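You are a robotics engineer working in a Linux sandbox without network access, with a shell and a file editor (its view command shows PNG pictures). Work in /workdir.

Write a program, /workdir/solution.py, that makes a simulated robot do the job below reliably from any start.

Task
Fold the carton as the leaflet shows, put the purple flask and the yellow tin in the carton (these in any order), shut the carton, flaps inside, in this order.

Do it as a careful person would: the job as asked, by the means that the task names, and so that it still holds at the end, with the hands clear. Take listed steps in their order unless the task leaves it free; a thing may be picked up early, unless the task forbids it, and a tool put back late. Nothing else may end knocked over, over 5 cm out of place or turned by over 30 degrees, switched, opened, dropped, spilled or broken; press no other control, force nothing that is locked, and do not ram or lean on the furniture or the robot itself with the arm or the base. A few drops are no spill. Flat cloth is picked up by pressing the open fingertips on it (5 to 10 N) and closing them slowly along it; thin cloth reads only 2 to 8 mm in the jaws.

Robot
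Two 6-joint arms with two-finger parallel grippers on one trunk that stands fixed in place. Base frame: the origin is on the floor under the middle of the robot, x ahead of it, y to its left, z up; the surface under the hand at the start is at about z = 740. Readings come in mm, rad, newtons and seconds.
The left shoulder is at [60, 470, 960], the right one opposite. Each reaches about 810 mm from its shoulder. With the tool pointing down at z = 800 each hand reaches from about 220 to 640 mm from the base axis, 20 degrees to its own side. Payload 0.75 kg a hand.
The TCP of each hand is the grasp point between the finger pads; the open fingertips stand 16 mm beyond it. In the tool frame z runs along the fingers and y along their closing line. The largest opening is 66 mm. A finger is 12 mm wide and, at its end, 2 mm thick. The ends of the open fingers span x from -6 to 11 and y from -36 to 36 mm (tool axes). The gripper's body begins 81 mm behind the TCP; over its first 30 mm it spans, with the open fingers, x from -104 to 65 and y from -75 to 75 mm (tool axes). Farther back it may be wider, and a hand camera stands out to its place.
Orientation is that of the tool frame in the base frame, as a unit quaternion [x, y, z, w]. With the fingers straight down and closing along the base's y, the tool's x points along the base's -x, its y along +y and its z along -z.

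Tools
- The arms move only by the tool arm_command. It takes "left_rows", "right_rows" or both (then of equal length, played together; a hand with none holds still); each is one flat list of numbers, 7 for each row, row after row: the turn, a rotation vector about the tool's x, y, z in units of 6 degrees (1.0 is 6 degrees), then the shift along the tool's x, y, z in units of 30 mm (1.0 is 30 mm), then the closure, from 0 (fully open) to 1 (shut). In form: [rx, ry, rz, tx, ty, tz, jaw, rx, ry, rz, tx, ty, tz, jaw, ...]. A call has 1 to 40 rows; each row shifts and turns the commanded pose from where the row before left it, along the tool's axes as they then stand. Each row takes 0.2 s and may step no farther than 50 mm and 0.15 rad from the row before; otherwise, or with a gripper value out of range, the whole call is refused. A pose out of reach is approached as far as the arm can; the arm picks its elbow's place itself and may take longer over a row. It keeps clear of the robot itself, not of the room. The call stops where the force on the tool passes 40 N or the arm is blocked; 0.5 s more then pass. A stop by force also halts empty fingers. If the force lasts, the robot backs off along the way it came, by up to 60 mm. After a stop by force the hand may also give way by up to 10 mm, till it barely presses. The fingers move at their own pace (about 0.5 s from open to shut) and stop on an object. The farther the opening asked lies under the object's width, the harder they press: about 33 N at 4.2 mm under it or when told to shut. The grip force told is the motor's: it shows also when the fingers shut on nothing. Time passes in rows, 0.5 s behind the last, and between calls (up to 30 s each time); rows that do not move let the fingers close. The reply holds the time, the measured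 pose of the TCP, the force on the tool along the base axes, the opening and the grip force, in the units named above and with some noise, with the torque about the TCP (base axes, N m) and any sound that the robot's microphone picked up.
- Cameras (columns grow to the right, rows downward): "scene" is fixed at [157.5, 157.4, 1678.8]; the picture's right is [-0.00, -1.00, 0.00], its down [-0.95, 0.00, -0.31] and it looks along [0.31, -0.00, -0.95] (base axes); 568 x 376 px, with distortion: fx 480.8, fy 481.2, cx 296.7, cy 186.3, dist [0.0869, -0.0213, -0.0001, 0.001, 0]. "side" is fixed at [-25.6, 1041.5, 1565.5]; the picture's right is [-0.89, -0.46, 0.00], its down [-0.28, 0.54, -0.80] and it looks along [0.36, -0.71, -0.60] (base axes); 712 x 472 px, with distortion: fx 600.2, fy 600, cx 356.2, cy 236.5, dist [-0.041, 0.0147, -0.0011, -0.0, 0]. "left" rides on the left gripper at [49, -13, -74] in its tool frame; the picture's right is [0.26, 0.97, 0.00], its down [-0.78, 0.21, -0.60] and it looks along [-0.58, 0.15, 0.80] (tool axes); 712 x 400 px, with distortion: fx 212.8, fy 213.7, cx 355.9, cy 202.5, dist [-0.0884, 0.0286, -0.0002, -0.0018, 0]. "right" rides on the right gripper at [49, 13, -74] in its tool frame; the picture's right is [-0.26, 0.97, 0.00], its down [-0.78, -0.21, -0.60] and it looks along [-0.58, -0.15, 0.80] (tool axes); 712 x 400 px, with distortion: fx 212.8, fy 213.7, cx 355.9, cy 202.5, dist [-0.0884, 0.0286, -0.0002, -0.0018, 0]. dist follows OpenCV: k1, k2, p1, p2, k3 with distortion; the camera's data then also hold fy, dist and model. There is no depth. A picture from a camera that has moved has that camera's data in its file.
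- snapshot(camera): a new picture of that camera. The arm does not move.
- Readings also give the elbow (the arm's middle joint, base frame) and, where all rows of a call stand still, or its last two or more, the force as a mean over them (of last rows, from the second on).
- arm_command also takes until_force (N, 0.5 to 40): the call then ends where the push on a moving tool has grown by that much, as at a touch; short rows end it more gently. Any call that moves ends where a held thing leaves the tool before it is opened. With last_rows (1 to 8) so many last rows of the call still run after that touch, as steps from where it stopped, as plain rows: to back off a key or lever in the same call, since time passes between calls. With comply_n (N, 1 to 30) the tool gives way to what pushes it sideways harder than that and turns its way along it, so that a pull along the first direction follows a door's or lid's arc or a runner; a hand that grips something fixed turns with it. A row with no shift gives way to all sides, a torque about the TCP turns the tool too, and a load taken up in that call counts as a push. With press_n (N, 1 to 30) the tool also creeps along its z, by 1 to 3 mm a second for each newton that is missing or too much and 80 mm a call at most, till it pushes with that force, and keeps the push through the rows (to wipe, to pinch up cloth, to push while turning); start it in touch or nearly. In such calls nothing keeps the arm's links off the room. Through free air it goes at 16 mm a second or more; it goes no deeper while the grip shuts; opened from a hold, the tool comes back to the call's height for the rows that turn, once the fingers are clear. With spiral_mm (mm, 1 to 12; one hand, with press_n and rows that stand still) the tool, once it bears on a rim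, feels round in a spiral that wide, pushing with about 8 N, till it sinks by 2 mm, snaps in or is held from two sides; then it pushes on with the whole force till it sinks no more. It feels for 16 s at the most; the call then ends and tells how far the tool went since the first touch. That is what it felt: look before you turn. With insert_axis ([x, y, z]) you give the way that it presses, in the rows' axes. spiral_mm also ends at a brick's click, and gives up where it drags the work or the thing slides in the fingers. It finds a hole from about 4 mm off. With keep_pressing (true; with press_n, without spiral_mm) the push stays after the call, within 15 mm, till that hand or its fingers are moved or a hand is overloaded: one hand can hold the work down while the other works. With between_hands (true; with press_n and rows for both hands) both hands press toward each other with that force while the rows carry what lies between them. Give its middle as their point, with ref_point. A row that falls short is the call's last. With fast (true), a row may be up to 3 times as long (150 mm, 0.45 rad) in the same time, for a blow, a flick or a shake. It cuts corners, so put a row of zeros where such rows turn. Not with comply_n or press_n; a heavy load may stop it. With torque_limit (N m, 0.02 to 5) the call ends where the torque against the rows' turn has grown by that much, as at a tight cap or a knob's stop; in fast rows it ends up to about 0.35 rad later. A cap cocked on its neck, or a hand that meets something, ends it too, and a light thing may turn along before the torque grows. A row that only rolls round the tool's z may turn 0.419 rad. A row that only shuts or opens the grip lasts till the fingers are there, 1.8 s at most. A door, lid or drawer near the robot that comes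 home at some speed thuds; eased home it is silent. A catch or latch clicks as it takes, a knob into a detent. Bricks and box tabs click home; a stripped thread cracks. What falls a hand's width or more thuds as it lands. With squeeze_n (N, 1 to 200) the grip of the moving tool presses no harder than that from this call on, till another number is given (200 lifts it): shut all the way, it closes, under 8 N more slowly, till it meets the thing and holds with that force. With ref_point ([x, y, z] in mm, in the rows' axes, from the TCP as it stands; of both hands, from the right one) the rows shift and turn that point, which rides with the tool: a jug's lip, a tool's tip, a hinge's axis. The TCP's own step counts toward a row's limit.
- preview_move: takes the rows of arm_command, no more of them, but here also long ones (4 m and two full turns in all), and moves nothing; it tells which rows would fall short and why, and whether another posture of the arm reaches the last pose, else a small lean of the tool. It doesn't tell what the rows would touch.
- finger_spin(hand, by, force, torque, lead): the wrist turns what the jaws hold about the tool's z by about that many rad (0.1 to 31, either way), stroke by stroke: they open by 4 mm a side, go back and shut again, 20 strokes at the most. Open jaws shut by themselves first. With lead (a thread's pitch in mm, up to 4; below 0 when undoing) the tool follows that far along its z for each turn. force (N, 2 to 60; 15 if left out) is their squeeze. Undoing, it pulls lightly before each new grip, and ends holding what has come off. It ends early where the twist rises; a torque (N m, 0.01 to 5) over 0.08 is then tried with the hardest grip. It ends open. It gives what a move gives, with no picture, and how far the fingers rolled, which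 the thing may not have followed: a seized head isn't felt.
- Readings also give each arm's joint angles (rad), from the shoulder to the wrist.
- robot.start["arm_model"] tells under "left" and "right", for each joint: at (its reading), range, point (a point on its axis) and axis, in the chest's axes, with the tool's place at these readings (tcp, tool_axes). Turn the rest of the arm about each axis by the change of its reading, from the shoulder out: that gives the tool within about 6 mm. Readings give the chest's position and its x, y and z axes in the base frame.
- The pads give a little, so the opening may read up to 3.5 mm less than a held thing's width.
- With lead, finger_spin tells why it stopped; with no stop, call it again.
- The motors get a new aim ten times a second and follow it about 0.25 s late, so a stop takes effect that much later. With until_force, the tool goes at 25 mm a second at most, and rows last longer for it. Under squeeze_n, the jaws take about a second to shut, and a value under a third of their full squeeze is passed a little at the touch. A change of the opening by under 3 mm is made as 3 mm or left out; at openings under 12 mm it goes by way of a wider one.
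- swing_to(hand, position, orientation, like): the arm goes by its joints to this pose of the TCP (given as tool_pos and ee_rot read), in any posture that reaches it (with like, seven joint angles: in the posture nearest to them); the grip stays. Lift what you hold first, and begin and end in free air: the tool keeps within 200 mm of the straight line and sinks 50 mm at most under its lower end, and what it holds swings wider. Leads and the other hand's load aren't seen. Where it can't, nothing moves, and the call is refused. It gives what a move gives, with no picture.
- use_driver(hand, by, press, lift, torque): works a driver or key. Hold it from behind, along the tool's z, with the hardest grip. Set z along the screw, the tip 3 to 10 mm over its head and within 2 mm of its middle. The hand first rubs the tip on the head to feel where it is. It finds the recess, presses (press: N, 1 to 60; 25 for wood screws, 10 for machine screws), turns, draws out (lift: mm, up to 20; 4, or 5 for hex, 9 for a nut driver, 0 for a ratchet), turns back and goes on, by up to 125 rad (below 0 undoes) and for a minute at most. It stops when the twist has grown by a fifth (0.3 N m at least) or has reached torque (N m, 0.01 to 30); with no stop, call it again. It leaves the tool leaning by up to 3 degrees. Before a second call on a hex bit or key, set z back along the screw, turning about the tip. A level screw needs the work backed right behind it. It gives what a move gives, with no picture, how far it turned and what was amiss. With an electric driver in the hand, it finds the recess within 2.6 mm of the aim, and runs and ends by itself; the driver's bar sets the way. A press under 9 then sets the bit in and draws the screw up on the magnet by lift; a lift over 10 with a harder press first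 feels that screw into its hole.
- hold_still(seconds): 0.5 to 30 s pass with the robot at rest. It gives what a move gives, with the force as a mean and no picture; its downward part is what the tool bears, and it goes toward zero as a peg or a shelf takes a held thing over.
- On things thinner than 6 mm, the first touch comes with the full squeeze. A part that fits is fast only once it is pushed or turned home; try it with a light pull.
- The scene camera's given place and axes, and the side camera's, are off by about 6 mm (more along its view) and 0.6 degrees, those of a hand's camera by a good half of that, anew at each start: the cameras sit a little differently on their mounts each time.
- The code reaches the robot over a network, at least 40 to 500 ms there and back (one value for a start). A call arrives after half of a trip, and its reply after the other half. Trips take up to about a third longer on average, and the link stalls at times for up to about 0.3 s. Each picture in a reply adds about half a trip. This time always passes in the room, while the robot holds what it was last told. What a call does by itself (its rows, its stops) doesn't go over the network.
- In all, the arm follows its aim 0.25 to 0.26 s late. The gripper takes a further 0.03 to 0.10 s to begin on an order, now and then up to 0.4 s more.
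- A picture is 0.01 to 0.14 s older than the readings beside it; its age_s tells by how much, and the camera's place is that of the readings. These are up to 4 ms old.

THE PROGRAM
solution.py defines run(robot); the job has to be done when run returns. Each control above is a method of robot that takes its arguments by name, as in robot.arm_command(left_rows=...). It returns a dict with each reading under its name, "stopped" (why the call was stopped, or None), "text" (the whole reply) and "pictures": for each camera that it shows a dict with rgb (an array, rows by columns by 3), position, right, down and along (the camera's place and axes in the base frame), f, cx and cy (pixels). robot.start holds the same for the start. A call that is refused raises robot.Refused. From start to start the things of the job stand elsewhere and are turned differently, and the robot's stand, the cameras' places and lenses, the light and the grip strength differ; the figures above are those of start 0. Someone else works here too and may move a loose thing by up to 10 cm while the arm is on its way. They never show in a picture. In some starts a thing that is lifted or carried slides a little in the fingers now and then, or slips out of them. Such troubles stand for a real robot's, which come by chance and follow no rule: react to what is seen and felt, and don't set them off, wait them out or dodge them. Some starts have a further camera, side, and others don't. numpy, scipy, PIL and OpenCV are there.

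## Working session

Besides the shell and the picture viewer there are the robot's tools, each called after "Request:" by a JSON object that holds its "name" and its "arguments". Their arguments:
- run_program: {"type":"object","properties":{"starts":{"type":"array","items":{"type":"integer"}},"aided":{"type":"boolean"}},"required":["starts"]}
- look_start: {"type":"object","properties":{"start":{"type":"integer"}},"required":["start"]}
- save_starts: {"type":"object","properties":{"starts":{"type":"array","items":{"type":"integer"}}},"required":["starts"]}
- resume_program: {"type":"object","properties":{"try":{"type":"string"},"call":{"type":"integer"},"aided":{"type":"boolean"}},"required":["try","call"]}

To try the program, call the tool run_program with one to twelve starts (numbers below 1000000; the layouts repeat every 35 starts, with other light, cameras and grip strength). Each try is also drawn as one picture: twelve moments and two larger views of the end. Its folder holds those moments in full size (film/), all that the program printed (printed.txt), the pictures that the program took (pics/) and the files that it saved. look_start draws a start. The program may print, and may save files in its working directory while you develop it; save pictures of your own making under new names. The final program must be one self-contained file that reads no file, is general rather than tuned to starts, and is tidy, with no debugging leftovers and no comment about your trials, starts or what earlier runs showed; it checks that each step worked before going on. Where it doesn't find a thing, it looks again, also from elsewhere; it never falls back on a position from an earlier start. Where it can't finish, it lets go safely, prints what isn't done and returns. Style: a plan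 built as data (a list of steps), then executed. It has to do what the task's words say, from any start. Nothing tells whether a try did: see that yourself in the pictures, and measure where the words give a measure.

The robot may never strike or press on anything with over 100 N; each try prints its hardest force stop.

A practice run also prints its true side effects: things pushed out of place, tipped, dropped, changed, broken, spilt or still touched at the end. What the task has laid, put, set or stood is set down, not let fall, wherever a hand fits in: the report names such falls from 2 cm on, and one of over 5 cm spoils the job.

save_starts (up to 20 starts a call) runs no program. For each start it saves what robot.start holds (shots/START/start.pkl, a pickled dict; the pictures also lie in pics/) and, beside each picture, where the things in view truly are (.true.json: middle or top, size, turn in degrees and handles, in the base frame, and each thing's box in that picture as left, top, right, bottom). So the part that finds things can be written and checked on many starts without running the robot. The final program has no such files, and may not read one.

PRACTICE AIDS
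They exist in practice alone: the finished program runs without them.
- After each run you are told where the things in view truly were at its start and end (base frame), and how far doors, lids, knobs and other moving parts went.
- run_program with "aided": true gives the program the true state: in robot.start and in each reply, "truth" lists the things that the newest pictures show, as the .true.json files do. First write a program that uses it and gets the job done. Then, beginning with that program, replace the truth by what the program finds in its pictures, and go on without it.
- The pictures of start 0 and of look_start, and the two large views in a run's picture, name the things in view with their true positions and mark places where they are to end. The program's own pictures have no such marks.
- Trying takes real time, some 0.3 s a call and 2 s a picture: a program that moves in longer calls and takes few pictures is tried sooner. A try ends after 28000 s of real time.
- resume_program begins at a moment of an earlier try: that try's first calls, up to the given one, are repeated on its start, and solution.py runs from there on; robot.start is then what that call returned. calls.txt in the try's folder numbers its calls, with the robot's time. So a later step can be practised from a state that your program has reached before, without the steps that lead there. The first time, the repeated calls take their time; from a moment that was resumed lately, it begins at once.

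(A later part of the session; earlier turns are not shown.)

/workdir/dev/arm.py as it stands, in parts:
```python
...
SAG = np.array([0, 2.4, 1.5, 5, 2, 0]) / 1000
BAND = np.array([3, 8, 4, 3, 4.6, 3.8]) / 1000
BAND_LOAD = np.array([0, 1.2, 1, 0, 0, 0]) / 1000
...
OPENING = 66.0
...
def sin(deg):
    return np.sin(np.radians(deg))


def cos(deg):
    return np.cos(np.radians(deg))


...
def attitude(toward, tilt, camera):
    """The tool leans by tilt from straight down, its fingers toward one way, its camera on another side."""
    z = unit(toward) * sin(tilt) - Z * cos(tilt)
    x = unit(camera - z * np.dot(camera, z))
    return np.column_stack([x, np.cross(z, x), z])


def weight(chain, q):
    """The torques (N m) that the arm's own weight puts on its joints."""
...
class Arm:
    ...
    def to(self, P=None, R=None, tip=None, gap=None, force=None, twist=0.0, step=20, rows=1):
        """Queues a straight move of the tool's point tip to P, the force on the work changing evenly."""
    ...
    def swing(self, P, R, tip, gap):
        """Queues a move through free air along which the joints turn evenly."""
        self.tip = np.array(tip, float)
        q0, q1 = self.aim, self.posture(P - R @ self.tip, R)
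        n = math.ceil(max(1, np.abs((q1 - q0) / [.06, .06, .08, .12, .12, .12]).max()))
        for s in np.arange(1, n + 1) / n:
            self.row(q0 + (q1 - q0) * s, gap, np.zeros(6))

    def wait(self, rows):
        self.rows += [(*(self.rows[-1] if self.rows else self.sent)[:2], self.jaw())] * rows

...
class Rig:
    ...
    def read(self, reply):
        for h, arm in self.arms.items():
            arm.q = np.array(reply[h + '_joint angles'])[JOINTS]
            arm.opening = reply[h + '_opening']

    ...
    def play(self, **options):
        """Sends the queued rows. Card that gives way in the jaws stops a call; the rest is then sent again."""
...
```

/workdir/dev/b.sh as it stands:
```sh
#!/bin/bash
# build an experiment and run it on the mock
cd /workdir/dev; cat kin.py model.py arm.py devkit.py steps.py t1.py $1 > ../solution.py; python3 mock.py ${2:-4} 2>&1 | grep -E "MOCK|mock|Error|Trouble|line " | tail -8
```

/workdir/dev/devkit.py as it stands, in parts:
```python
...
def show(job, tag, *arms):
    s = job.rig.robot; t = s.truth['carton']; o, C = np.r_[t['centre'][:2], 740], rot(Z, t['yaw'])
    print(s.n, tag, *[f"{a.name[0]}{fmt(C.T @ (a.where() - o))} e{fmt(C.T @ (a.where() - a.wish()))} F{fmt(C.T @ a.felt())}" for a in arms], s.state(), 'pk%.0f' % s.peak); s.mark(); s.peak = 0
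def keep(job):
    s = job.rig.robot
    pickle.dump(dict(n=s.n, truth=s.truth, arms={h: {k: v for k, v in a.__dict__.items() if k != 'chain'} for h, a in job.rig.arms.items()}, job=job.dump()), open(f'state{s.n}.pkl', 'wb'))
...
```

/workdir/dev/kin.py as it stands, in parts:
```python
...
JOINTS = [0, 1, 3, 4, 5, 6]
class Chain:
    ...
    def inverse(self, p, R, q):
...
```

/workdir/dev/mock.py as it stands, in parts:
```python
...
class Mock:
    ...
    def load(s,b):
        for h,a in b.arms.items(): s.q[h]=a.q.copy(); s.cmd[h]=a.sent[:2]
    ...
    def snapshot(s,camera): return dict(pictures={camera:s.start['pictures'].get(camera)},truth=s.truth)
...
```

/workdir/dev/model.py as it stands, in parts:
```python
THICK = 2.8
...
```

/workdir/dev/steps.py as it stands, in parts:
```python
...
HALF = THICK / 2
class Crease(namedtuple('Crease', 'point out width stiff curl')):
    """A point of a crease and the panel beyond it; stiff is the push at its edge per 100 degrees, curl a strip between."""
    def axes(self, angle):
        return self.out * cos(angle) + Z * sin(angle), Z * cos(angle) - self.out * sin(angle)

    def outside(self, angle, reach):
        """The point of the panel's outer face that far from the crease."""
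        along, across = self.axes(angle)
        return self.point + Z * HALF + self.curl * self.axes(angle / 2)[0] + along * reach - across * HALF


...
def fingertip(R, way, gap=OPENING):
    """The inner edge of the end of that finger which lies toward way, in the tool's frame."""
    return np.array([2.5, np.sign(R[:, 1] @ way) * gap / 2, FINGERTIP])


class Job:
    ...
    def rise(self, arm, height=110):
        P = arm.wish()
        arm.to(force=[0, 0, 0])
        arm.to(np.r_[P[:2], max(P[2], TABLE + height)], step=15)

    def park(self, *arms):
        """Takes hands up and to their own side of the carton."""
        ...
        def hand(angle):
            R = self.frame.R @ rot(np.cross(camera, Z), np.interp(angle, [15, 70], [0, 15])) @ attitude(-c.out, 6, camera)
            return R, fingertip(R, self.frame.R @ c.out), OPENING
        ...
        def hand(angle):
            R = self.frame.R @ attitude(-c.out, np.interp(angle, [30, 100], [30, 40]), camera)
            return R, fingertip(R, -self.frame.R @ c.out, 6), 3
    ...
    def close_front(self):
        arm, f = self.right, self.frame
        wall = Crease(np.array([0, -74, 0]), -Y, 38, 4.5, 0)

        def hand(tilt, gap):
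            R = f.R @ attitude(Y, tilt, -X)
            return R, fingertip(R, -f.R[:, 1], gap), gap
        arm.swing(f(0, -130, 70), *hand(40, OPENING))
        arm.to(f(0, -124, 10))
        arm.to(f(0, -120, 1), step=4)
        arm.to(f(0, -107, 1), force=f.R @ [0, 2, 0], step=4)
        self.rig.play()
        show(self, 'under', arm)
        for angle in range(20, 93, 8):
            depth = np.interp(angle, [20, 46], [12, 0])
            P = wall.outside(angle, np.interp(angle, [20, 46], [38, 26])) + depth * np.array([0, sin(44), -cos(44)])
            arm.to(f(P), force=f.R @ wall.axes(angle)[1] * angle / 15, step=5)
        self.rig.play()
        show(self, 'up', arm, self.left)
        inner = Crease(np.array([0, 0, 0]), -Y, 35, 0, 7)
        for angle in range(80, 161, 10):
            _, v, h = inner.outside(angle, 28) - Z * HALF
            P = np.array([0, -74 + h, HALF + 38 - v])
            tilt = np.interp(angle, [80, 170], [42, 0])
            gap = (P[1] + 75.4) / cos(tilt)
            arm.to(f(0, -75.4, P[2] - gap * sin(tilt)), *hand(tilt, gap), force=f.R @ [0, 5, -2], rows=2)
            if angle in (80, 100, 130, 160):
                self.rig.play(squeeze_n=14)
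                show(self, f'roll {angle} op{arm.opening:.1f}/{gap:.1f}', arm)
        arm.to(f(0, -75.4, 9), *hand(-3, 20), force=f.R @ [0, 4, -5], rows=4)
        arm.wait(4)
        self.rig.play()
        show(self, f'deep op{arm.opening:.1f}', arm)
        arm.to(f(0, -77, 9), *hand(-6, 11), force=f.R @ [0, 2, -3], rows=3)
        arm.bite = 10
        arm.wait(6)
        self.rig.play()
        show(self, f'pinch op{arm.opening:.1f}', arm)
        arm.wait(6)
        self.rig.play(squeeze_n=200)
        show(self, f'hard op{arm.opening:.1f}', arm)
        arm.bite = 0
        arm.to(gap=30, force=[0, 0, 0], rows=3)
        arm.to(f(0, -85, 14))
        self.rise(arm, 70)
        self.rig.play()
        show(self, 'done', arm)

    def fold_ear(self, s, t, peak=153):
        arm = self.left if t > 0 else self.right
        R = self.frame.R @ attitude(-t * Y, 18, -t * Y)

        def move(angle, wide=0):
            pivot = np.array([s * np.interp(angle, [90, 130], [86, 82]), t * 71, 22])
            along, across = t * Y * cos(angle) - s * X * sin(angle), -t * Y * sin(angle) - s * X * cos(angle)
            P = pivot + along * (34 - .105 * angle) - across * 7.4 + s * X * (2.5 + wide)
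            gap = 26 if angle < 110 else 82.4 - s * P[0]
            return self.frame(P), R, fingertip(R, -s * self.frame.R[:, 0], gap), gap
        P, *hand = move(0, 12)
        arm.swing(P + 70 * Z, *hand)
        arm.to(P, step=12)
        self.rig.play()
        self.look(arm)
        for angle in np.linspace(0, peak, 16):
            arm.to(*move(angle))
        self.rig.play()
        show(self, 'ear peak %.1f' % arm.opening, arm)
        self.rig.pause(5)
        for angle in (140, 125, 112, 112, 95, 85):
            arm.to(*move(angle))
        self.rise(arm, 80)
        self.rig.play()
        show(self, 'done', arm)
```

View /workdir/runs/026_start4/film.png

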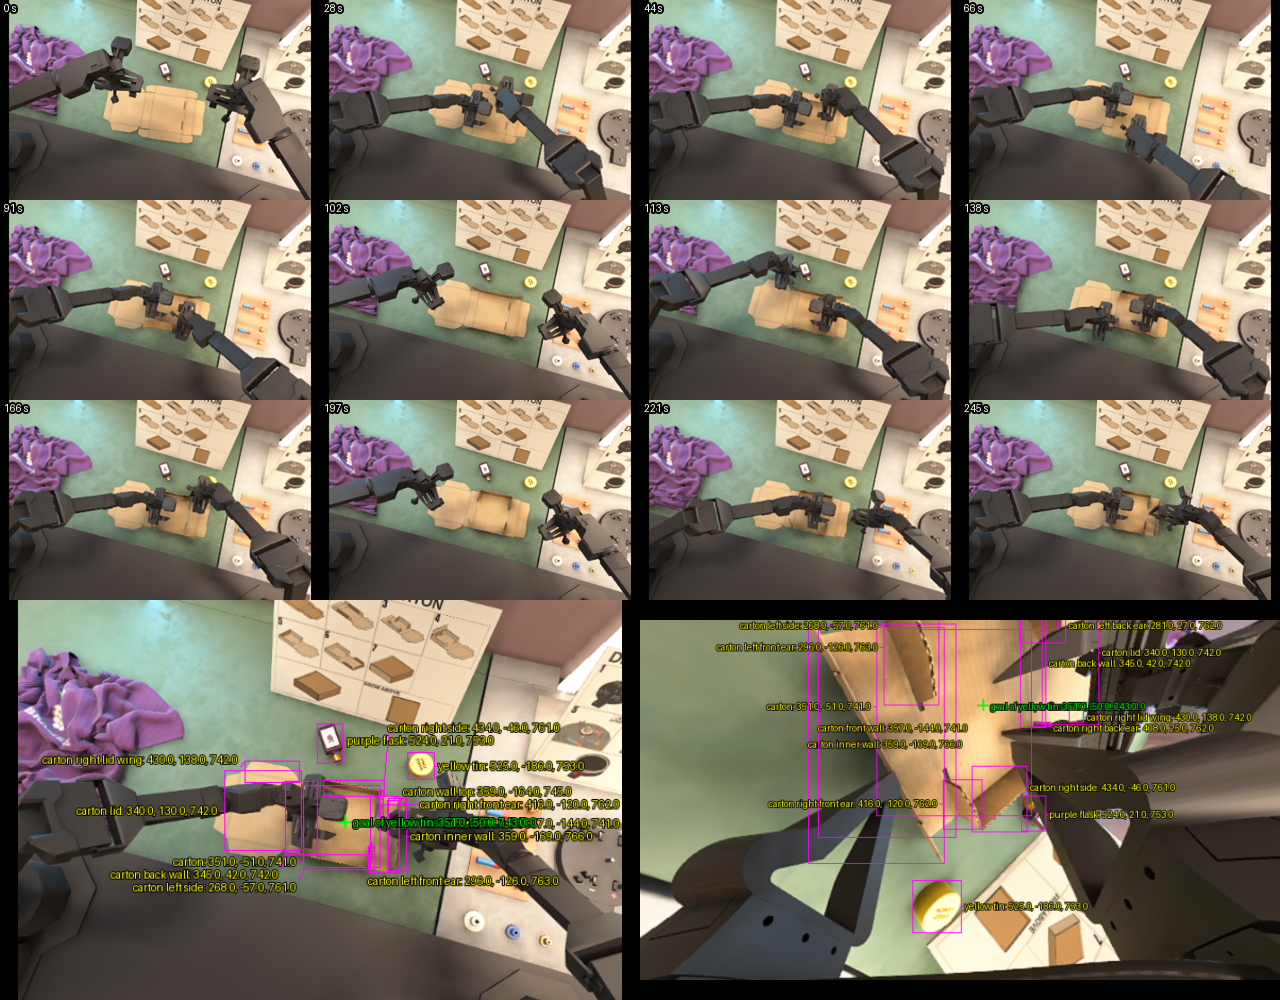

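```bash
cd /workdir; python3 - <<'E'
import re
s=open('dev/steps.py').read()
s=s.replace("""        arm.swing(f(0, -130, 70), *hand(40, OPENING))
        arm.to(f(0, -124, 10))
""","""        arm.to(f(0, -165, 70))
        arm.swing(f(0, -165, 45), *hand(40, OPENING))
        arm.to(f(0, -130, 10))
""")
s=s.replace("gap = 26 if angle < 110 else 82.4 - s * P[0]","gap = np.interp(angle, [112, 140], [94, 82.4]) - s * P[0] if angle > 90 else 30")
open('dev/steps.py','w').write(s)
E
cat > dev/s1.py <<'E'
RESUME = (26, 57)
def script(job, rig, s, L, R):
    job.close_front(); job.park(L, R); rig.play(); s.snapshot(camera='scene'); show(job, 'end'); keep(job)
E
dev/b.sh s1.py; tail -12 runs/026_start4/calls.txt | cut -c1-150
```

```text
mock time 28.400000000000002
47 197.1 s snapshot
48 200.4 s arm_command
49 209.1 s arm_command
50 211.6 s arm_command
51 214.9 s arm_command
52 220.6 s arm_command
53 226.1 s arm_command
54 231.8 s hold_still
55 235.5 s arm_command
56 243.0 s arm_command
57 243.2 s snapshot
58 245.0 s arm_command
```

Request:
{"name": "resume_program", "arguments": {"try": "026_start4", "call": 57, "aided": true}}

```text
start 4: the program crashed; ended at 266 s after 11 calls; force stops 1, the hardest at 40 N; side effects: kit box is still touched; kit box front is still touched; kit box inner is still touched; picture: runs/027_start4/film.png
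truly, at the start (base frame, mm): carton middle [344.0, -38.0, 741.0], turned 6.0 degrees; purple flask middle [524.0, 21.0, 753.0], turned 123.0 degrees; carton inside top [344.0, -36.0, 743.0], turned 6.0 degrees; yellow tin middle [525.0, -186.0, 753.0], turned -146.0 degrees; carton lid middle [324.0, 142.0, 741.0], turned to 0.0 degrees (shut 90.0, open 0.0); carton back wall middle [334.0, 55.0, 741.0], turned to -0.0 degrees (shut 90.0, open 0.0); carton right lid wing middle [414.0, 155.0, 741.0], turned to 0.0 degrees (shut 90.0, open 0.0); carton left lid wing middle [233.0, 135.0, 741.0], turned to 0.0 degrees (shut 90.0, open 0.0); carton right back ear middle [434.0, 65.0, 741.0], turned to 0.0 degrees (shut 90.0, open 0.0); carton lid flap middle [314.0, 225.0, 741.0], turned to 0.0 degrees (shut 90.0, open 0.0); carton inner wall middle [360.0, -175.0, 741.0], turned to 0.0 degrees (shut 90.0, open 0.0); carton left back ear middle [234.0, 43.0, 741.0], turned to 0.0 degrees (shut 90.0, open 0.0); carton wall top middle [357.0, -153.0, 741.0], turned to 0.0 degrees (shut 90.0, open 0.0); carton front wall middle [355.0, -130.0, 741.0], turned to -0.0 degrees (shut 90.0, open 0.0); carton left front ear middle [255.0, -143.0, 741.0], turned to 0.0 degrees (shut 90.0, open 0.0); battery cell middle [350.0, -372.0, 752.0], turned -90.0 degrees
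truly, at the end (base frame, mm): carton middle [344.0, -56.0, 750.0], turned 2.0 degrees; purple flask middle [524.0, 21.0, 753.0], turned 123.0 degrees; carton inside top [344.0, -54.0, 751.0], turned 2.0 degrees; yellow tin middle [525.0, -186.0, 753.0], turned -146.0 degrees; carton inner wall middle [346.0, -116.0, 795.0], turned to 81.7 degrees (shut 90.0, open 0.0); carton front wall middle [347.0, -133.0, 778.0], turned to 72.4 degrees (shut 90.0, open 0.0); carton wall top middle [347.0, -135.0, 799.0], turned to 41.4 degrees (shut 90.0, open 0.0); carton right front ear middle [405.0, -123.0, 778.0], turned to 87.4 degrees (shut 90.0, open 0.0); carton left front ear middle [287.0, -127.0, 778.0], turned to 87.3 degrees (shut 90.0, open 0.0); carton back wall middle [342.0, 37.0, 741.0], turned to 6.7 degrees (shut 90.0, open 0.0); carton right back ear middle [403.0, 20.0, 761.0], turned to 84.4 degrees (shut 90.0, open 0.0); carton right side middle [427.0, -52.0, 769.0], turned to 87.0 degrees (shut 90.0, open 0.0); carton left side middle [262.0, -56.0, 769.0], turned to 87.0 degrees (shut 90.0, open 0.0); carton left back ear middle [278.0, 26.0, 760.0], turned to 56.9 degrees (shut 90.0, open 0.0); carton lid middle [339.0, 125.0, 742.0], turned to 0.0 degrees (shut 90.0, open 0.0); carton right lid wing middle [430.0, 130.0, 742.0], turned to 0.0 degrees (shut 90.0, open 0.0)
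truly, parts that move: carton lid turns from 90 (shut) to 0 (open) degrees: 0 at the start, -0.2 to 0 on the way, 0 at the end; carton back wall turns from 90 (shut) to 0 (open) degrees: -0 at the start, -0.6 to 6.7 on the way, 6.7 at the end; carton right lid wing turns from 90 (shut) to 0 (open) degrees: 0 at the start, 0 to 0 on the way, 0 at the end; carton left lid wing turns from 90 (shut) to 0 (open) degrees: 0 at the start, 0 to 0 on the way, -0 at the end; carton right back ear turns from 90 (shut) to 0 (open) degrees: 0 at the start, -15.8 to 145.4 on the way, 84.4 at the end; carton lid flap turns from 90 (shut) to 0 (open) degrees: 0 at the start, 0 to 0 on the way, 0 at the end; carton inner wall turns from 90 (shut) to 0 (open) degrees: 0 at the start, -1.2 to 81.7 on the way, 81.7 at the end; carton left back ear turns from 90 (shut) to 0 (open) degrees: 0 at the start, -9.5 to 99.2 on the way, 56.9 at the end
59 under r(0.8 -112.9 -0.2) e(0.9 -4.9 -1.2) F(1.4 7.6 -3.3) C350,-52,741 y3 t0  pk23
60 up r(2.7 -76.0 28.3) e(2.9 0.5 0.8) F(-2.9 3.6 0.7) l(0.9 14.1 3.4) e(0.1 4.1 0.6) F(1.5 -6.0 -23.7) C350,-51,741 y3 t0 fear+=95 fear-=97 front=91 top=60 pk22
61 roll 80 op53.0/44.7 r(-0.5 -79.6 18.3) e(-0.4 -2.2 -2.8) F(-1.0 3.0 -0.0) C350,-51,741 y3 t0 fear+=88 fear-=90 front=80 top=65 pk23
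62 roll 100 op46.7/41.1 r(-0.4 -82.3 17.9) e(-0.3 -3.9 -0.4) F(1.6 8.2 -4.6) C350,-50,741 y3 t0 fear+=86 front=71 top=86 inner=3 pk22
63 roll 130 op43.3/31.8 r(0.4 -81.1 16.9) e(0.5 -2.7 1.7) F(0.8 4.2 -5.7) C350,-50,741 y3 t0 side+=87 side-=86 fear+=91 fear-=95 front=74 top=91 inner=9 pk22
64 roll 160 op40.1/19.2 r(1.0 -81.9 16.2) e(1.1 -3.5 3.0) F(-0.8 1.2 -3.4) C350,-50,741 y3 t0 side+=90 side-=90 top=96 inner=12 pk22
65 deep op39.5 r(1.1 -80.9 15.4) e(1.3 -2.5 6.4) F(-0.2 1.1 -9.4) C350,-50,741 y3 t0 side+=92 side-=92 fear+=99 fear-=102 front=81 top=92 inner=18 pk22
66 pinch op39.3 r(0.7 -81.8 15.3) e(0.9 -1.8 6.3) F(-0.8 -4.4 -6.0) C350,-50,741 y3 t0 fear+=96 inner=20 pk21
67 hard op39.0 r(0.4 -82.2 14.9) e(0.6 -2.2 5.9) F(-0.5 -3.9 -6.2) C350,-50,741 y3 t0 fear+=89 top=91 inner=22 pk22
   ! 68 stops so far: 1, the hardest at 40 N
   ! 68 stopped in row 9 (right hand): the force on the tool passed its limit at 40 N (the readings are from after the stop); the commanded pose is now the measured one
Traceback (most recent call last):
  File "solution.py", line 623, in run
    script(job, rig, s, job.left, job.right)
    ~~~~~~^^^^^^^^^^^^^^^^^^^^^^^^^^^^^^^^^^
  File "solution.py", line 628, in script
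    job.close_front(); job.park(L, R); rig.play(); s.snapshot(camera='scene'); show(job, 'end'); keep(job)
    ~~~~~~~~~~~~~~~^^
  File "solution.py", line 574, in close_front
    self.rig.play()
    ~~~~~~~~~~~~~^^
  File "solution.py", line 296, in play
    raise Trouble(f"a move was cut short: {reply['stopped'] or 'out of reach'}")
<run_path>.Trouble: a move was cut short: stopped in row 9 (right hand): the force on the tool passed its limit at 40 N (the readings are from after the stop); the commanded pose is now the measured one
```

```bash
cd /workdir; python3 - <<'E'
s=open('dev/steps.py').read()
a=s.index("        for angle in range(20, 93, 8):\n            depth"); b=s.index("    def fold_ear")
s=s[:a]+'''        for angle in range(20, 93, 8):
            depth = np.interp(angle, [20, 46], [12, 0])
            P = wall.outside(angle, np.interp(angle, [20, 46], [38, 26])) + depth * np.array([0, sin(44), -cos(44)])
            arm.to(f(P), *hand(np.interp(angle, [40, 92], [40, 58]), OPENING), force=f.R @ wall.axes(angle)[1] * angle / 15, step=5)
        arm.to(f(0, -75.4, 28), *hand(58, 44), rows=3)
        self.rig.play(squeeze_n=14)
        show(self, 'up', arm, self.left)
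        inner = Crease(np.array([0, 0, 0]), -Y, 35, 0, 7)
        for angle in range(60, 171, 10):
            _, v, h = inner.outside(angle, 21) - Z * HALF
            low = np.interp(angle, [120, 170], [28, 18])
            span = np.array([h + HALF, HALF + 38 - v - low])
            tilt, gap = math.degrees(math.atan2(span[1], span[0])), np.linalg.norm(span)
            push = [0, np.interp(angle, [60, 90, 135, 170], [6, 3, 4, 6]), np.interp(angle, [60, 90, 135, 170], [-1, -6, -5, -3])]
            arm.to(f(0, -75.4, low), *hand(tilt, gap), force=f.R @ push, rows=2)
            if angle in (70, 90, 110, 130, 150, 170):
                self.rig.play()
                show(self, f'roll {angle} t{tilt:.0f} op{arm.opening:.1f}/{gap:.1f}', arm)
        arm.to(f(0, -75.4, 10), *hand(-3, 14), force=f.R @ [0, 4, -4], rows=4)
        arm.wait(4)
        self.rig.play()
        show(self, f'deep op{arm.opening:.1f}', arm)
        arm.to(f(0, -76, 10), *hand(-3, 10), force=f.R @ [0, 3, -4], rows=3)
        arm.bite = 9
        arm.wait(6)
        self.rig.play()
        show(self, f'pinch op{arm.opening:.1f}', arm)
        arm.wait(6)
        self.rig.play(squeeze_n=200)
        show(self, f'hard op{arm.opening:.1f}', arm)
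        self.rig.robot.snapshot(camera='right'); self.rig.robot.snapshot(camera='left'); keep(self)
        arm.bite = 0
        arm.to(gap=arm.opening + 22, force=[0, 0, 0], rows=3)
        arm.to(f(0, -85, 14))
        self.rise(arm, 70)
        self.rig.play()
        show(self, 'done', arm)

'''+s[b:]
open('dev/steps.py','w').write(s)
E
dev/b.sh s1.py
```

```text
mock time 31.8
```

Request:
{"name": "resume_program", "arguments": {"try": "026_start4", "call": 57, "aided": true}}

```text
start 4: the program crashed; ended at 273 s after 16 calls; force stops 1, the hardest at 40 N; side effects: none; picture: runs/028_start4/film.png
truly, at the start (base frame, mm): carton middle [344.0, -38.0, 741.0], turned 6.0 degrees; purple flask middle [524.0, 21.0, 753.0], turned 123.0 degrees; carton inside top [344.0, -36.0, 743.0], turned 6.0 degrees; yellow tin middle [525.0, -186.0, 753.0], turned -146.0 degrees; carton lid middle [324.0, 142.0, 741.0], turned to 0.0 degrees (shut 90.0, open 0.0); carton back wall middle [334.0, 55.0, 741.0], turned to -0.0 degrees (shut 90.0, open 0.0); carton right lid wing middle [414.0, 155.0, 741.0], turned to 0.0 degrees (shut 90.0, open 0.0); carton left lid wing middle [233.0, 135.0, 741.0], turned to 0.0 degrees (shut 90.0, open 0.0); carton right back ear middle [434.0, 65.0, 741.0], turned to 0.0 degrees (shut 90.0, open 0.0); carton lid flap middle [314.0, 225.0, 741.0], turned to 0.0 degrees (shut 90.0, open 0.0); carton inner wall middle [360.0, -175.0, 741.0], turned to 0.0 degrees (shut 90.0, open 0.0); carton left back ear middle [234.0, 43.0, 741.0], turned to 0.0 degrees (shut 90.0, open 0.0); carton wall top middle [357.0, -153.0, 741.0], turned to 0.0 degrees (shut 90.0, open 0.0); carton front wall middle [355.0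, -130.0, 741.0], turned to -0.0 degrees (shut 90.0, open 0.0); carton left front ear middle [255.0, -143.0, 741.0], turned to 0.0 degrees (shut 90.0, open 0.0); battery cell middle [350.0, -372.0, 752.0], turned -90.0 degrees
truly, at the end (base frame, mm): carton middle [350.0, -49.0, 741.0], turned 3.0 degrees; purple flask middle [524.0, 21.0, 753.0], turned 123.0 degrees; carton inside top [350.0, -48.0, 743.0], turned 3.0 degrees; yellow tin middle [525.0, -186.0, 753.0], turned -146.0 degrees; carton inner wall middle [354.0, -128.0, 788.0], turned to 30.8 degrees (shut 90.0, open 0.0); carton wall top middle [355.0, -145.0, 775.0], turned to 63.6 degrees (shut 90.0, open 0.0); carton front wall middle [355.0, -135.0, 757.0], turned to 52.5 degrees (shut 90.0, open 0.0); carton left front ear middle [294.0, -124.0, 763.0], turned to 88.7 degrees (shut 90.0, open 0.0); carton right side middle [432.0, -45.0, 761.0], turned to 86.1 degrees (shut 90.0, open 0.0); carton right back ear middle [407.0, 27.0, 762.0], turned to 84.4 degrees (shut 90.0, open 0.0); carton back wall middle [345.0, 44.0, 742.0], turned to 0.0 degrees (shut 90.0, open 0.0); carton right front ear middle [413.0, -118.0, 762.0], turned to 85.7 degrees (shut 90.0, open 0.0); carton left side middle [267.0, -54.0, 761.0], turned to 84.3 degrees (shut 90.0, open 0.0); carton left back ear middle [280.0, 29.0, 762.0], turned to 56.8 degrees (shut 90.0, open 0.0); carton lid middle [339.0, 132.0, 742.0], turned to -0.0 degrees (shut 90.0, open 0.0); carton right lid wing middle [430.0, 139.0, 742.0], turned to 0.0 degrees (shut 90.0, open 0.0)
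truly, parts that move: carton lid turns from 90 (shut) to 0 (open) degrees: 0 at the start, 0 to 0 on the way, -0 at the end; carton back wall turns from 90 (shut) to 0 (open) degrees: -0 at the start, -0 to 0.2 on the way, 0 at the end; carton right lid wing turns from 90 (shut) to 0 (open) degrees: 0 at the start, 0 to 0 on the way, 0 at the end; carton left lid wing turns from 90 (shut) to 0 (open) degrees: 0 at the start, 0 to 0 on the way, 0 at the end; carton right back ear turns from 90 (shut) to 0 (open) degrees: 0 at the start, 0 to 84.4 on the way, 84.4 at the end; carton lid flap turns from 90 (shut) to 0 (open) degrees: 0 at the start, 0 to 0 on the way, 0 at the end; carton inner wall turns from 90 (shut) to 0 (open) degrees: 0 at the start, 0 to 58.9 on the way, 30.8 at the end; carton left back ear turns from 90 (shut) to 0 (open) degrees: 0 at the start, 0 to 56.8 on the way, 56.8 at the end
 3.4 0.4) l(1.3 14.5 3.3) e(0.6 5.5 0.5) F(1.9 -8.2 -24.9) C350,-50,741 y3 t0 fear+=96 fear-=96 front=91 top=60 pk23
61 roll 70 t46 op34.8/35.6 r(-3.2 -76.4 27.2) e(-3.1 2.0 -0.8) F(0.6 2.6 0.4) C350,-50,741 y3 t0 fear+=93 pk22
62 roll 90 t33 op31.5/32.6 r(-2.5 -77.0 26.7) e(-2.4 1.4 -1.3) F(-1.6 -1.3 -1.9) C350,-50,741 y3 t0 side+=87 side-=86 top=77 inner=4 pk22
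63 roll 110 t19 op28.9/29.0 r(-1.9 -76.1 26.5) e(-1.7 2.3 -1.5) F(-0.2 0.6 -2.8) C350,-50,741 y3 t0 side+=89 side-=90 fear+=96 fear-=98 top=91 inner=7 pk21
64 roll 130 t9 op26.0/25.0 r(-1.8 -75.6 27.2) e(-1.6 2.8 1.2) F(0.7 1.9 -5.5) C350,-50,741 y3 t0 fear-=95 top=98 inner=13 pk22
65 roll 150 t5 op24.1/19.9 r(-1.8 -74.9 27.0) e(-1.6 3.5 5.0) F(2.2 3.4 -9.2) C350,-50,741 y3 t0 inner=20 pk23
66 roll 170 t7 op23.2/13.5 r(-1.6 -75.3 26.2) e(-1.4 3.0 8.2) F(3.4 4.7 -12.0) C350,-50,741 y3 t0 fear+=94 inner=21 pk22
67 deep op18.8 r(0.7 -75.4 19.8) e(0.9 4.0 9.8) F(3.1 4.8 -16.3) C350,-49,741 y3 t0 fear-=93 inner=54 pk27
68 pinch op18.6 r(0.9 -76.4 19.6) e(1.1 3.6 9.6) F(1.0 1.0 -12.0) C350,-49,741 y3 t0 fear+=91 pk22
69 hard op17.5 r(0.3 -76.5 19.2) e(0.5 3.5 9.2) F(0.1 -0.2 -9.0) C350,-49,741 y3 t0 fear+=90 fear-=90 front=89 top=97 inner=59 pk23
72 done r(-5.6 -97.9 50.1) e(-5.4 -8.9 -19.9) F(-0.3 1.8 18.8) C350,-49,741 y3 t0 side+=86 side-=84 fear+=86 front=52 top=64 inner=31 pk25
   ! 73 stops so far: 1, the hardest at 40 N
   ! 73 stopped in row 6 (right hand): the force on the tool passed its limit at 40 N (the readings are from after the stop) (hand on the other arm); the commanded pose
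Traceback (most recent call last):
  File "solution.py", line 626, in run
    script(job, rig, s, job.left, job.right)
    ~~~~~~^^^^^^^^^^^^^^^^^^^^^^^^^^^^^^^^^^
  File "solution.py", line 631, in script
    job.close_front(); job.park(L, R); rig.play(); s.snapshot(camera='scene'); show(job, 'end'); keep(job)
                                       ~~~~~~~~^^
  File "solution.py", line 296, in play
    raise Trouble(f"a move was cut short: {reply['stopped'] or 'out of reach'}")
<run_path>.Trouble: a move was cut short: stopped in row 6 (right hand): the force on the tool passed its limit at 40 N (the readings are from after the stop) (hand on the other arm); the commanded pose is now the measured one
```

```bash
cd /workdir; ls runs/028_start4/pics runs/028_start4/film; python3 dev/sheet.py 28 '*' 2 712 1 999; python3 - <<'E'
import pickle,numpy as np
for e in pickle.load(open('/workdir/runs/028_start4/log.pkl','rb')):
    r=e['r']
    if 'left_wrist_force' in r: print(e['n'],np.round(r['left_tool_pos'],1),np.round(r['left_wrist_force']),np.round(r['right_wrist_force']),r['right_opening'],r['right_grasp_force'])
E
```

```text
runs/028_start4/film:
00_243s.png
01_243s.png
02_243s.png
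03_243s.png
04_243s.png
05_243s.png
06_257s.png
07_257s.png
08_271s.png
09_271s.png
10_273s.png
11_273s.png

runs/028_start4/pics:
087_scene.json
087_scene.png
088_scene.json
088_scene.png
101_right.json
101_right.png
102_left.json
102_left.png
['087_scene.png', '088_scene.png', '101_right.png', '102_left.png']
59 [346.2 -31.3 759. ] [ 7. -8. 20.] [-10. -19.  13.] 65.9 0.1
60 [346.1 -29.4 759.2] [ 5. -7. 21.] [ 4. -2.  4.] 43.9 0.8
61 [346.  -29.3 759.3] [ 4. -6. 21.] [-3. -5. -9.] 34.8 1.1
62 [346.  -29.2 759.3] [ 5. -6. 20.] [-1. -3. -3.] 31.5 0.4
63 [346.  -29.1 759.3] [ 5. -6. 20.] [-8. -8.  7.] 28.9 1.5
64 [346.  -29.  759.2] [ 5. -7. 20.] [-10. -12.   9.] 26.0 1.0
65 [346.  -28.9 759.2] [ 4. -5. 20.] [-11. -16.  13.] 24.1 11.1
66 [345.9 -28.8 759.1] [ 4. -4. 21.] [5. 5. 4.] 23.2 12.4
67 [346.1 -28.6 759. ] [ 4. -4. 21.] [-10. -15.  20.] 18.8 12.8
68 [345.9 -28.6 759.1] [ 2. -3. 22.] [ 6. 10.  3.] 18.6 12.6
69 [345.9 -28.5 759.1] [ 3. -3. 22.] [0. 1. 3.] 17.5 33.0
72 [345.7 -28.6 759.3] [ 2. -2. 22.] [  4.   5. -25.] 39.5 0.0
73 [349.3 -34.6 766.9] [ 4. -4. -0.] [ -8. -10.  -0.] 65.5 0.1
```

View /workdir/tmp/s.png

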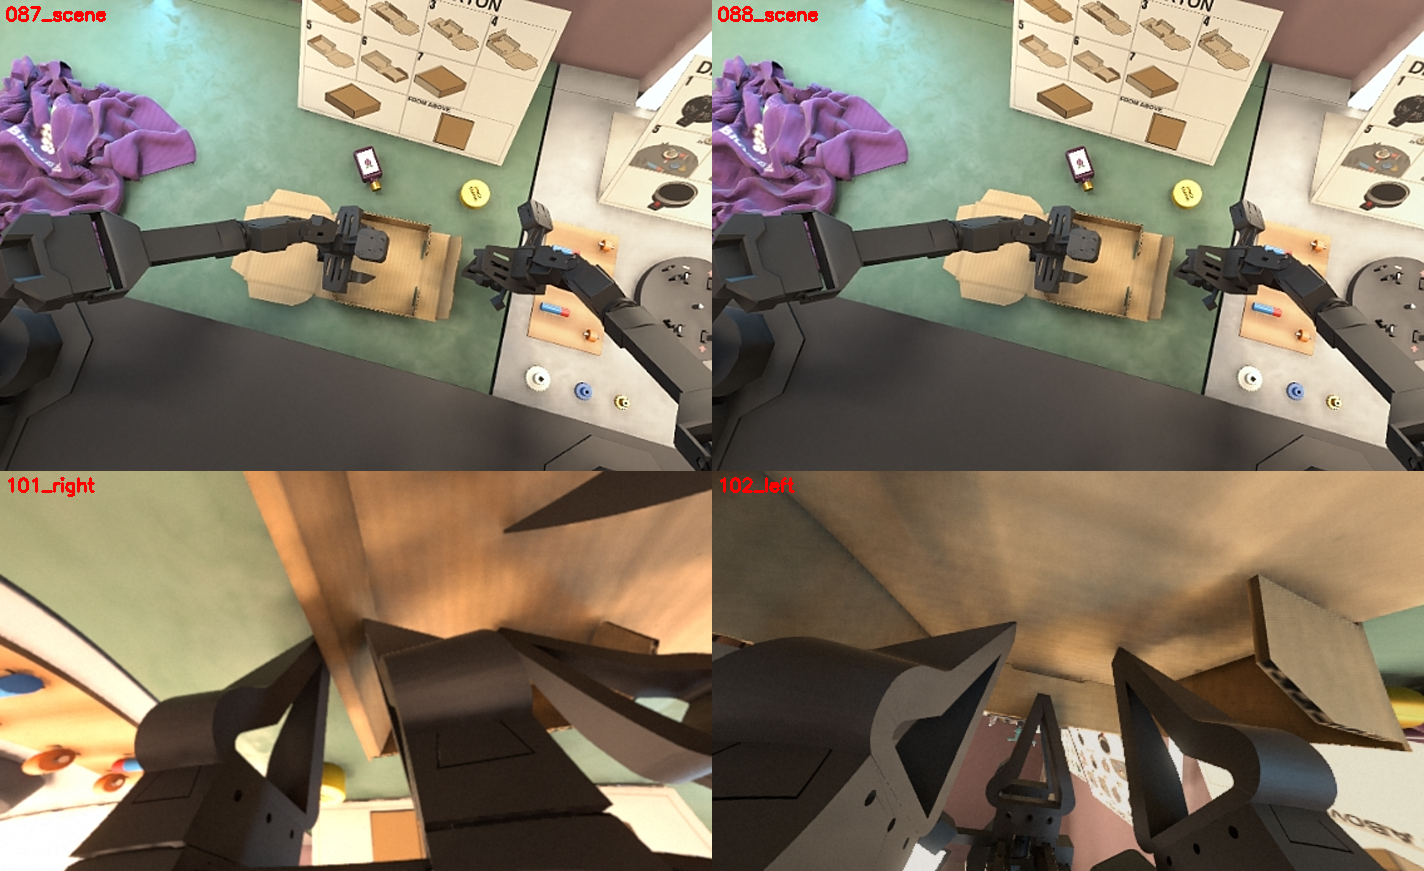

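```bash
cd /workdir; cat > dev/s1.py <<'E'
RESUME = (28, 71)
def script(job, rig, s, L, R):
    f = job.frame
    def hand(tilt, gap):
        Rm = f.R @ attitude(Y, tilt, -X)
        return Rm, fingertip(Rm, -f.R[:, 1], gap), gap
    L.to(force=[0,0,0]); L.to(f(0, 30, 20)); L.to(f(0, 45, 20), gap=26); L.to(f(0, 45, THICK), step=4); L.to(force=-20 * Z); rig.play(); show(job, 'moved', R, L)
    for z, fz in ((18, -2), (19, 0), (20, 3), (22, 5)):
        R.to(f(0, -76, z), *hand(-3, 10), force=f.R @ [0, 3, fz], rows=3); R.wait(3); rig.play(); show(job, f'z{z} op{R.opening:.1f}', R)
    for z, fz in ((14, -3), (10, -8)):
        R.to(f(0, -76, z), *hand(-3, 10), force=f.R @ [0, 3, fz], rows=3); R.wait(3); rig.play(); show(job, f'z{z} op{R.opening:.1f}', R)
    R.bite = 0
    R.to(gap=36, force=[0, 0, 0], rows=3); R.to(f(0, -85, 14)); R.to(f(0, -90, 60)); rig.play(); show(job, 'done', R)
E
dev/b.sh s1.py
```

```text
mock time 18.599999999999998
```

Request:
{"name": "resume_program", "arguments": {"try": "028_start4", "call": 71, "aided": true}}

```text
start 4: the program ran to its end; ended at 287 s after 9 calls; force stops 0; side effects: kit box is still touched; kit box front is still touched; kit box inner is still touched; picture: runs/029_start4/film.png
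truly, at the start (base frame, mm): carton middle [344.0, -38.0, 741.0], turned 6.0 degrees; purple flask middle [524.0, 21.0, 753.0], turned 123.0 degrees; carton inside top [344.0, -36.0, 743.0], turned 6.0 degrees; yellow tin middle [525.0, -186.0, 753.0], turned -146.0 degrees; carton lid middle [324.0, 142.0, 741.0], turned to 0.0 degrees (shut 90.0, open 0.0); carton back wall middle [334.0, 55.0, 741.0], turned to -0.0 degrees (shut 90.0, open 0.0); carton right lid wing middle [414.0, 155.0, 741.0], turned to 0.0 degrees (shut 90.0, open 0.0); carton left lid wing middle [233.0, 135.0, 741.0], turned to 0.0 degrees (shut 90.0, open 0.0); carton right back ear middle [434.0, 65.0, 741.0], turned to 0.0 degrees (shut 90.0, open 0.0); carton lid flap middle [314.0, 225.0, 741.0], turned to 0.0 degrees (shut 90.0, open 0.0); carton inner wall middle [360.0, -175.0, 741.0], turned to 0.0 degrees (shut 90.0, open 0.0); carton left back ear middle [234.0, 43.0, 741.0], turned to 0.0 degrees (shut 90.0, open 0.0); carton wall top middle [357.0, -153.0, 741.0], turned to 0.0 degrees (shut 90.0, open 0.0); carton front wall middle [355.0, -130.0, 741.0], turned to -0.0 degrees (shut 90.0, open 0.0); carton left front ear middle [255.0, -143.0, 741.0], turned to 0.0 degrees (shut 90.0, open 0.0); battery cell middle [350.0, -372.0, 752.0], turned -90.0 degrees
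truly, at the end (base frame, mm): carton middle [349.0, -46.0, 756.0], turned 3.0 degrees; purple flask middle [524.0, 21.0, 753.0], turned 123.0 degrees; carton inside top [349.0, -45.0, 757.0], turned 3.0 degrees; yellow tin middle [525.0, -186.0, 753.0], turned -146.0 degrees; carton inner wall middle [352.0, -112.0, 809.0], turned to 72.0 degrees (shut 90.0, open 0.0); carton wall top middle [353.0, -132.0, 809.0], turned to 48.2 degrees (shut 90.0, open 0.0); carton front wall middle [353.0, -127.0, 788.0], turned to 55.8 degrees (shut 90.0, open 0.0); carton back wall middle [344.0, 45.0, 741.0], turned to 11.5 degrees (shut 90.0, open 0.0); carton right front ear middle [412.0, -111.0, 790.0], turned to 85.1 degrees (shut 90.0, open 0.0); carton left front ear middle [293.0, -117.0, 790.0], turned to 84.5 degrees (shut 90.0, open 0.0); carton right back ear middle [406.0, 32.0, 761.0], turned to 84.3 degrees (shut 90.0, open 0.0); carton left back ear middle [280.0, 35.0, 759.0], turned to 57.0 degrees (shut 90.0, open 0.0); carton right side middle [431.0, -38.0, 775.0], turned to 86.2 degrees (shut 90.0, open 0.0); carton left side middle [266.0, -47.0, 775.0], turned to 86.1 degrees (shut 90.0, open 0.0); carton lid middle [340.0, 133.0, 742.0], turned to -0.2 degrees (shut 90.0, open 0.0); carton right lid wing middle [431.0, 140.0, 742.0], turned to 0.0 degrees (shut 90.0, open 0.0)
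truly, parts that move: carton lid turns from 90 (shut) to 0 (open) degrees: 0 at the start, -0.2 to 0 on the way, -0.2 at the end; carton back wall turns from 90 (shut) to 0 (open) degrees: -0 at the start, -0 to 11.5 on the way, 11.5 at the end; carton right lid wing turns from 90 (shut) to 0 (open) degrees: 0 at the start, 0 to 0 on the way, 0 at the end; carton left lid wing turns from 90 (shut) to 0 (open) degrees: 0 at the start, 0 to 0 on the way, 0 at the end; carton right back ear turns from 90 (shut) to 0 (open) degrees: 0 at the start, 0 to 84.4 on the way, 84.3 at the end; carton lid flap turns from 90 (shut) to 0 (open) degrees: 0 at the start, 0 to 0 on the way, 0 at the end; carton inner wall turns from 90 (shut) to 0 (open) degrees: 0 at the start, 0 to 86.7 on the way, 72 at the end; carton left back ear turns from 90 (shut) to 0 (open) degrees: 0 at the start, 0 to 57 on the way, 57 at the end
73 moved r(0.3 -76.4 19.2) e(0.5 3.6 9.2) F(0.1 -0.2 -9.0) l(0.2 46.5 2.7) e(0.2 1.5 -0.1) F(-1.1 1.3 -18.5) C350,-49,741 y3 t0  pk24
74 z18 op15.8 r(0.6 -75.5 25.3) e(0.7 0.5 7.3) F(1.4 3.0 -8.8) C350,-49,744 y3 t2 top=87 inner=73 back=2 pk24
75 z19 op15.4 r(0.6 -75.0 26.5) e(0.6 2.0 7.4) F(1.8 2.8 -7.9) C350,-48,745 y3 t2 top=85 inner=76 pk24
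76 z20 op15.0 r(0.7 -74.7 26.9) e(0.7 2.3 6.9) F(1.7 2.7 -4.6) C350,-48,745 y3 t3 side-=88 top=84 inner=78 pk25
77 z22 op14.6 r(0.3 -74.9 27.5) e(0.4 2.1 5.5) F(1.7 2.7 -1.7) C350,-48,745 y3 t3 top=81 inner=82 pk24
78 z14 op14.4 r(-0.0 -76.2 20.1) e(0.1 2.8 6.1) F(1.0 1.7 -8.2) C350,-46,741 y3 t0 front=91 top=78 inner=86 pk20
79 z10 op14.4 r(-0.8 -76.0 20.1) e(0.7 3.0 10.1) F(2.4 3.3 -18.0) C350,-46,741 y4 t0  pk28
80 done r(-1.9 -90.2 51.9) e(-2.7 2.9 -8.1) F(-0.5 -3.5 7.1) C349,-46,756 y3 t11 side+=86 side-=86 fear+=85 fear-=84 front=56 top=48 inner=72 back=12 pk29
```

```bash
cd /workdir; cat > tmp/a.py <<'E'
import pickle,numpy as np,sys
exec(open('/workdir/dev/kin.py').read()); exec(open('/workdir/dev/model.py').read()); exec(open('/workdir/dev/arm.py').read())
np.set_printoptions(precision=1,suppress=True,linewidth=200)
S=pickle.load(open('/workdir/shots/4/start.pkl','rb')); ch=Chain(S['arm_model']['right'],np.array(S['chest position']))
def go(run,st,n0):
    st=pickle.load(open(st,'rb')); p,R,_=st['arms']['right']['sent']; q=st['arms']['right']['aim']
    for e in pickle.load(open(f'/workdir/runs/{run}_start4/log.pkl','rb')):
        r=e['r']
        if 'right_rows' in e['kw']:
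            for row in np.reshape(e['kw']['right_rows'],(-1,7)):
                p=p+R@row[3:6]*30; R=R@Rot.from_rotvec(np.radians(row[:3]*6)).as_matrix()
        if 'left_wrist_force' in r:
            qm=np.array(r['right_joint angles'])[JOINTS]; qc,_=ch.inverse(p,R,qm); g=weight(ch,qm)
            print(e['n'],'cmd-meas',p-np.array(r['right_tool_pos']),'dq+sag',(qc-qm+SAG*g)*1000,'band',(BAND+BAND_LOAD*abs(g))*1000,'F',np.array(r['right_wrist_force']),'q',qm.round(2).tolist())
go('028','/workdir/runs/026_start4/state57.pkl',57); go('029','/workdir/runs/028_start4/state71.pkl',71)
E
python3 tmp/a.py; cat dev/kin.py
```

```text
59 cmd-meas [ 2. 11.  6.] dq+sag [ 17.9  20.3 -18.1   1.2   1.9   6.3] band [ 3.  18.5  7.   3.   4.6  3.8] F [ -9.9 -19.3  13.3] q [0.55, 0.54, 2.06, 1.41, 0.61, -0.73]
60 cmd-meas [-0.8  3.3  4.1] dq+sag [ 4.7 16.7  4.1  6.   9.8 -4.2] band [ 3.  18.5  6.6  3.   4.6  3.8] F [ 3.5 -1.7  3.6] q [0.5, 0.6, 2.09, 1.77, 0.89, -1.1]
61 cmd-meas [ 7.2  8.6 20.7] dq+sag [  5.8 -17.   -8.9   5.    0.7  -2.6] band [ 3.  18.6  7.1  3.   4.6  3.8] F [-2.8 -4.9 -8.6] q [0.57, 0.54, 2.05, 1.53, 0.68, -0.81]
62 cmd-meas [ 6.9  7.1 18.1] dq+sag [  5.1 -11.6 -10.5 -19.8   0.3  11.5] band [ 3.  18.8  7.5  3.   4.6  3.8] F [-1.3 -3.3 -3.3] q [0.65, 0.5, 1.97, 1.08, 0.55, -0.31]
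63 cmd-meas [0.8 3.7 2.6] dq+sag [ 4.9 22.1 -3.  -2.7  3.8 -1.1] band [ 3.  19.4  7.8  3.   4.6  3.8] F [-8.1 -8.3  6.8] q [0.75, 0.52, 1.83, 0.51, 0.61, 0.3]
64 cmd-meas [0.7 4.4 1. ] dq+sag [ 5.4 28.8 -6.7 -2.1  1.9  2.9] band [ 3.  19.8  8.   3.   4.6  3.8] F [-10.1 -12.3   8.8] q [0.81, 0.56, 1.72, 0.22, 0.75, 0.6]
65 cmd-meas [ 1.   4.7 -1.5] dq+sag [ 5.  35.  -7.6 -1.7 -2.7  4. ] band [ 3.  20.   8.   3.   4.6  3.8] F [-11.1 -15.6  13.1] q [0.83, 0.58, 1.68, 0.14, 0.81, 0.68]
66 cmd-meas [ 4.9  4.8 11.1] dq+sag [ -1.2  -0.1   6.8   3.7 -13.7  -2.3] band [ 3.  19.9  8.   3.   4.6  3.8] F [4.6 5.1 3.6] q [0.82, 0.57, 1.71, 0.18, 0.76, 0.63]
67 cmd-meas [-0.8  3.5 -5.8] dq+sag [  4.   41.1   1.4   3.9 -13.   -0.1] band [ 3.  20.6  8.   3.   4.6  3.8] F [ -9.8 -14.7  20. ] q [0.87, 0.66, 1.57, 0.01, 0.94, 0.8]
68 cmd-meas [4.1 0.6 8.8] dq+sag [-5.8  3.5 12.3  1.3 -6.2 -7.3] band [ 3.  20.5  8.   3.   4.6  3.8] F [5.9 9.7 3.2] q [0.87, 0.65, 1.59, 0.01, 0.92, 0.8]
69 cmd-meas [4.1 1.5 8.4] dq+sag [-3.8  7.4  3.3 -3.7  2.8 -2.3] band [ 3.  20.4  8.   3.   4.6  3.8] F [0.4 1.3 3.4] q [0.87, 0.64, 1.6, 0.01, 0.91, 0.8]
72 cmd-meas [11.2 14.7 45.5] dq+sag [  0.2 -60.9 -18.4   7.2   5.1 -18.1] band [ 3.  20.4  8.1  3.   4.6  3.8] F [  4.    4.8 -24.7] q [0.87, 0.6, 1.56, 0.01, 1.07, 0.81]
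73 cmd-meas [ -15.7 -126.8  101.5] dq+sag [ -315.7  -588.4   571.7   228.9  -217.7 -1170.2] band [ 3.  20.3  8.2  3.   4.6  3.8] F [ -7.7 -10.3  -0.4] q [0.86, 0.59, 1.54, 0.01, 1.16, 0.79]
73 cmd-meas [4.  1.4 8.4] dq+sag [-3.8  7.4  3.3 -3.7  2.8 -0.3] band [ 3.  20.4  8.   3.   4.6  3.8] F [0.6 3.1 0. ] q [0.87, 0.64, 1.6, 0.01, 0.91, 0.79]
74 cmd-meas [ 4.2 10.7 17.1] dq+sag [  7.6  -2.8 -10.1   2.3  -1.1   7.2] band [ 3.  20.5  8.   3.   4.6  3.8] F [-3.4 -6.5 -1.4] q [0.87, 0.64, 1.58, 0.01, 0.95, 0.8]
75 cmd-meas [ 5.  11.2 19. ] dq+sag [ 5.6 -8.2 -7.1  2.6 -3.5  6.5] band [ 3.  20.5  8.1  3.   4.6  3.8] F [-6.1 -9.9 -1.5] q [0.87, 0.64, 1.57, 0.01, 0.95, 0.8]
76 cmd-meas [ 5.6 12.1 22.6] dq+sag [  5.6 -15.3  -8.1   3.   -3.8   5.8] band [ 3.  20.5  8.1  3.   4.6  3.8] F [-4.4 -7.5 -4.8] q [0.87, 0.64, 1.57, 0.01, 0.96, 0.8]
77 cmd-meas [ 6.4 12.8 25.7] dq+sag [  5.6 -22.8  -8.4   3.7  -5.    4.3] band [ 3.  20.5  8.1  3.   4.6  3.8] F [ 5.9  2.5 -5. ] q [0.87, 0.64, 1.57, 0.01, 0.96, 0.8]
78 cmd-meas [-3.2  0.1 -6.2] dq+sag [ 3.6 36.4  9.2  2.7 -8.2  9.7] band [ 3.  20.5  8.   3.   4.6  3.8] F [ 3.2  1.4 19.8] q [0.87, 0.65, 1.58, 0.01, 0.94, 0.8]
79 cmd-meas [ -5.1  -2.7 -15.1] dq+sag [  3.6  54.3  12.    3.2 -12.7   8.2] band [ 3.  20.5  8.   3.   4.6  3.8] F [ 3.1  0.7 27.9] q [0.87, 0.65, 1.58, 0.01, 0.93, 0.8]
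80 cmd-meas [ 9.9  4.  32.3] dq+sag [-10.1 -43.5   2.4  -2.7   6.3  -4.9] band [ 3.  20.4  8.2  3.   4.6  3.8] F [  1.5   6.5 -16.9] q [0.87, 0.6, 1.56, 0.02, 1.04, 0.8]
import math
import re
from collections import namedtuple
import numpy as np
import cv2
from scipy.spatial.transform import Rotation as Rot

def unit(v):
    v = np.asarray(v, float)
    return v / np.linalg.norm(v)

def turn(axis, angle):
    return cv2.Rodrigues(unit(axis) * angle)[0]

def rotvec(R):
    return Rot.from_matrix(R).as_rotvec()

JOINTS = [0, 1, 3, 4, 5, 6]

class Chain:
    def __init__(self, model, chest):
        self.at = np.array(model['at'])[JOINTS]
        self.range = np.array(model['range'])[JOINTS]
        self.point = np.array(model['point'])[JOINTS] + chest
        self.axis = np.array([unit(model['axis'][j]) for j in JOINTS])
        self.tcp = np.array(model['tcp']) + chest
        u, _, vt = np.linalg.svd(np.array(model['tool_axes']).T)
        self.R0 = u @ vt

    def forward(self, q, full=False):
        R, t = np.eye(3), np.zeros(3)
        points, axes = [], []
        for j in range(6):
            points.append(R @ self.point[j] + t)
            axes.append(R @ self.axis[j])
            T = cv2.Rodrigues(self.axis[j] * (q[j] - self.at[j]))[0]
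            t = t + R @ (self.point[j] - T @ self.point[j])
            R = R @ T
        p, R = R @ self.tcp + t, R @ self.R0
        if not full:
            return p, R
        points, axes = np.array(points), np.array(axes)
        return p, R, np.vstack([np.cross(axes, p - points).T, axes.T]), points

    def inverse(self, p, R, q):
        q = np.array(q, float)
        w = np.array([1, 1, 1, 200, 200, 200.])
        for _ in range(60):
            p1, R1, J, _ = self.forward(q, True)
            e = np.r_[p - p1, cv2.Rodrigues(R @ R1.T)[0].ravel()] * w
            if np.linalg.norm(e) < 0.02:
                break
            J = J * w[:, None]
            dq = np.linalg.solve(J.T @ J + 20 * np.eye(6), J.T @ e)
            q = np.clip(q + dq / max(1, np.abs(dq).max() / 0.3), *self.range.T)
        return q, np.linalg.norm(e)
```

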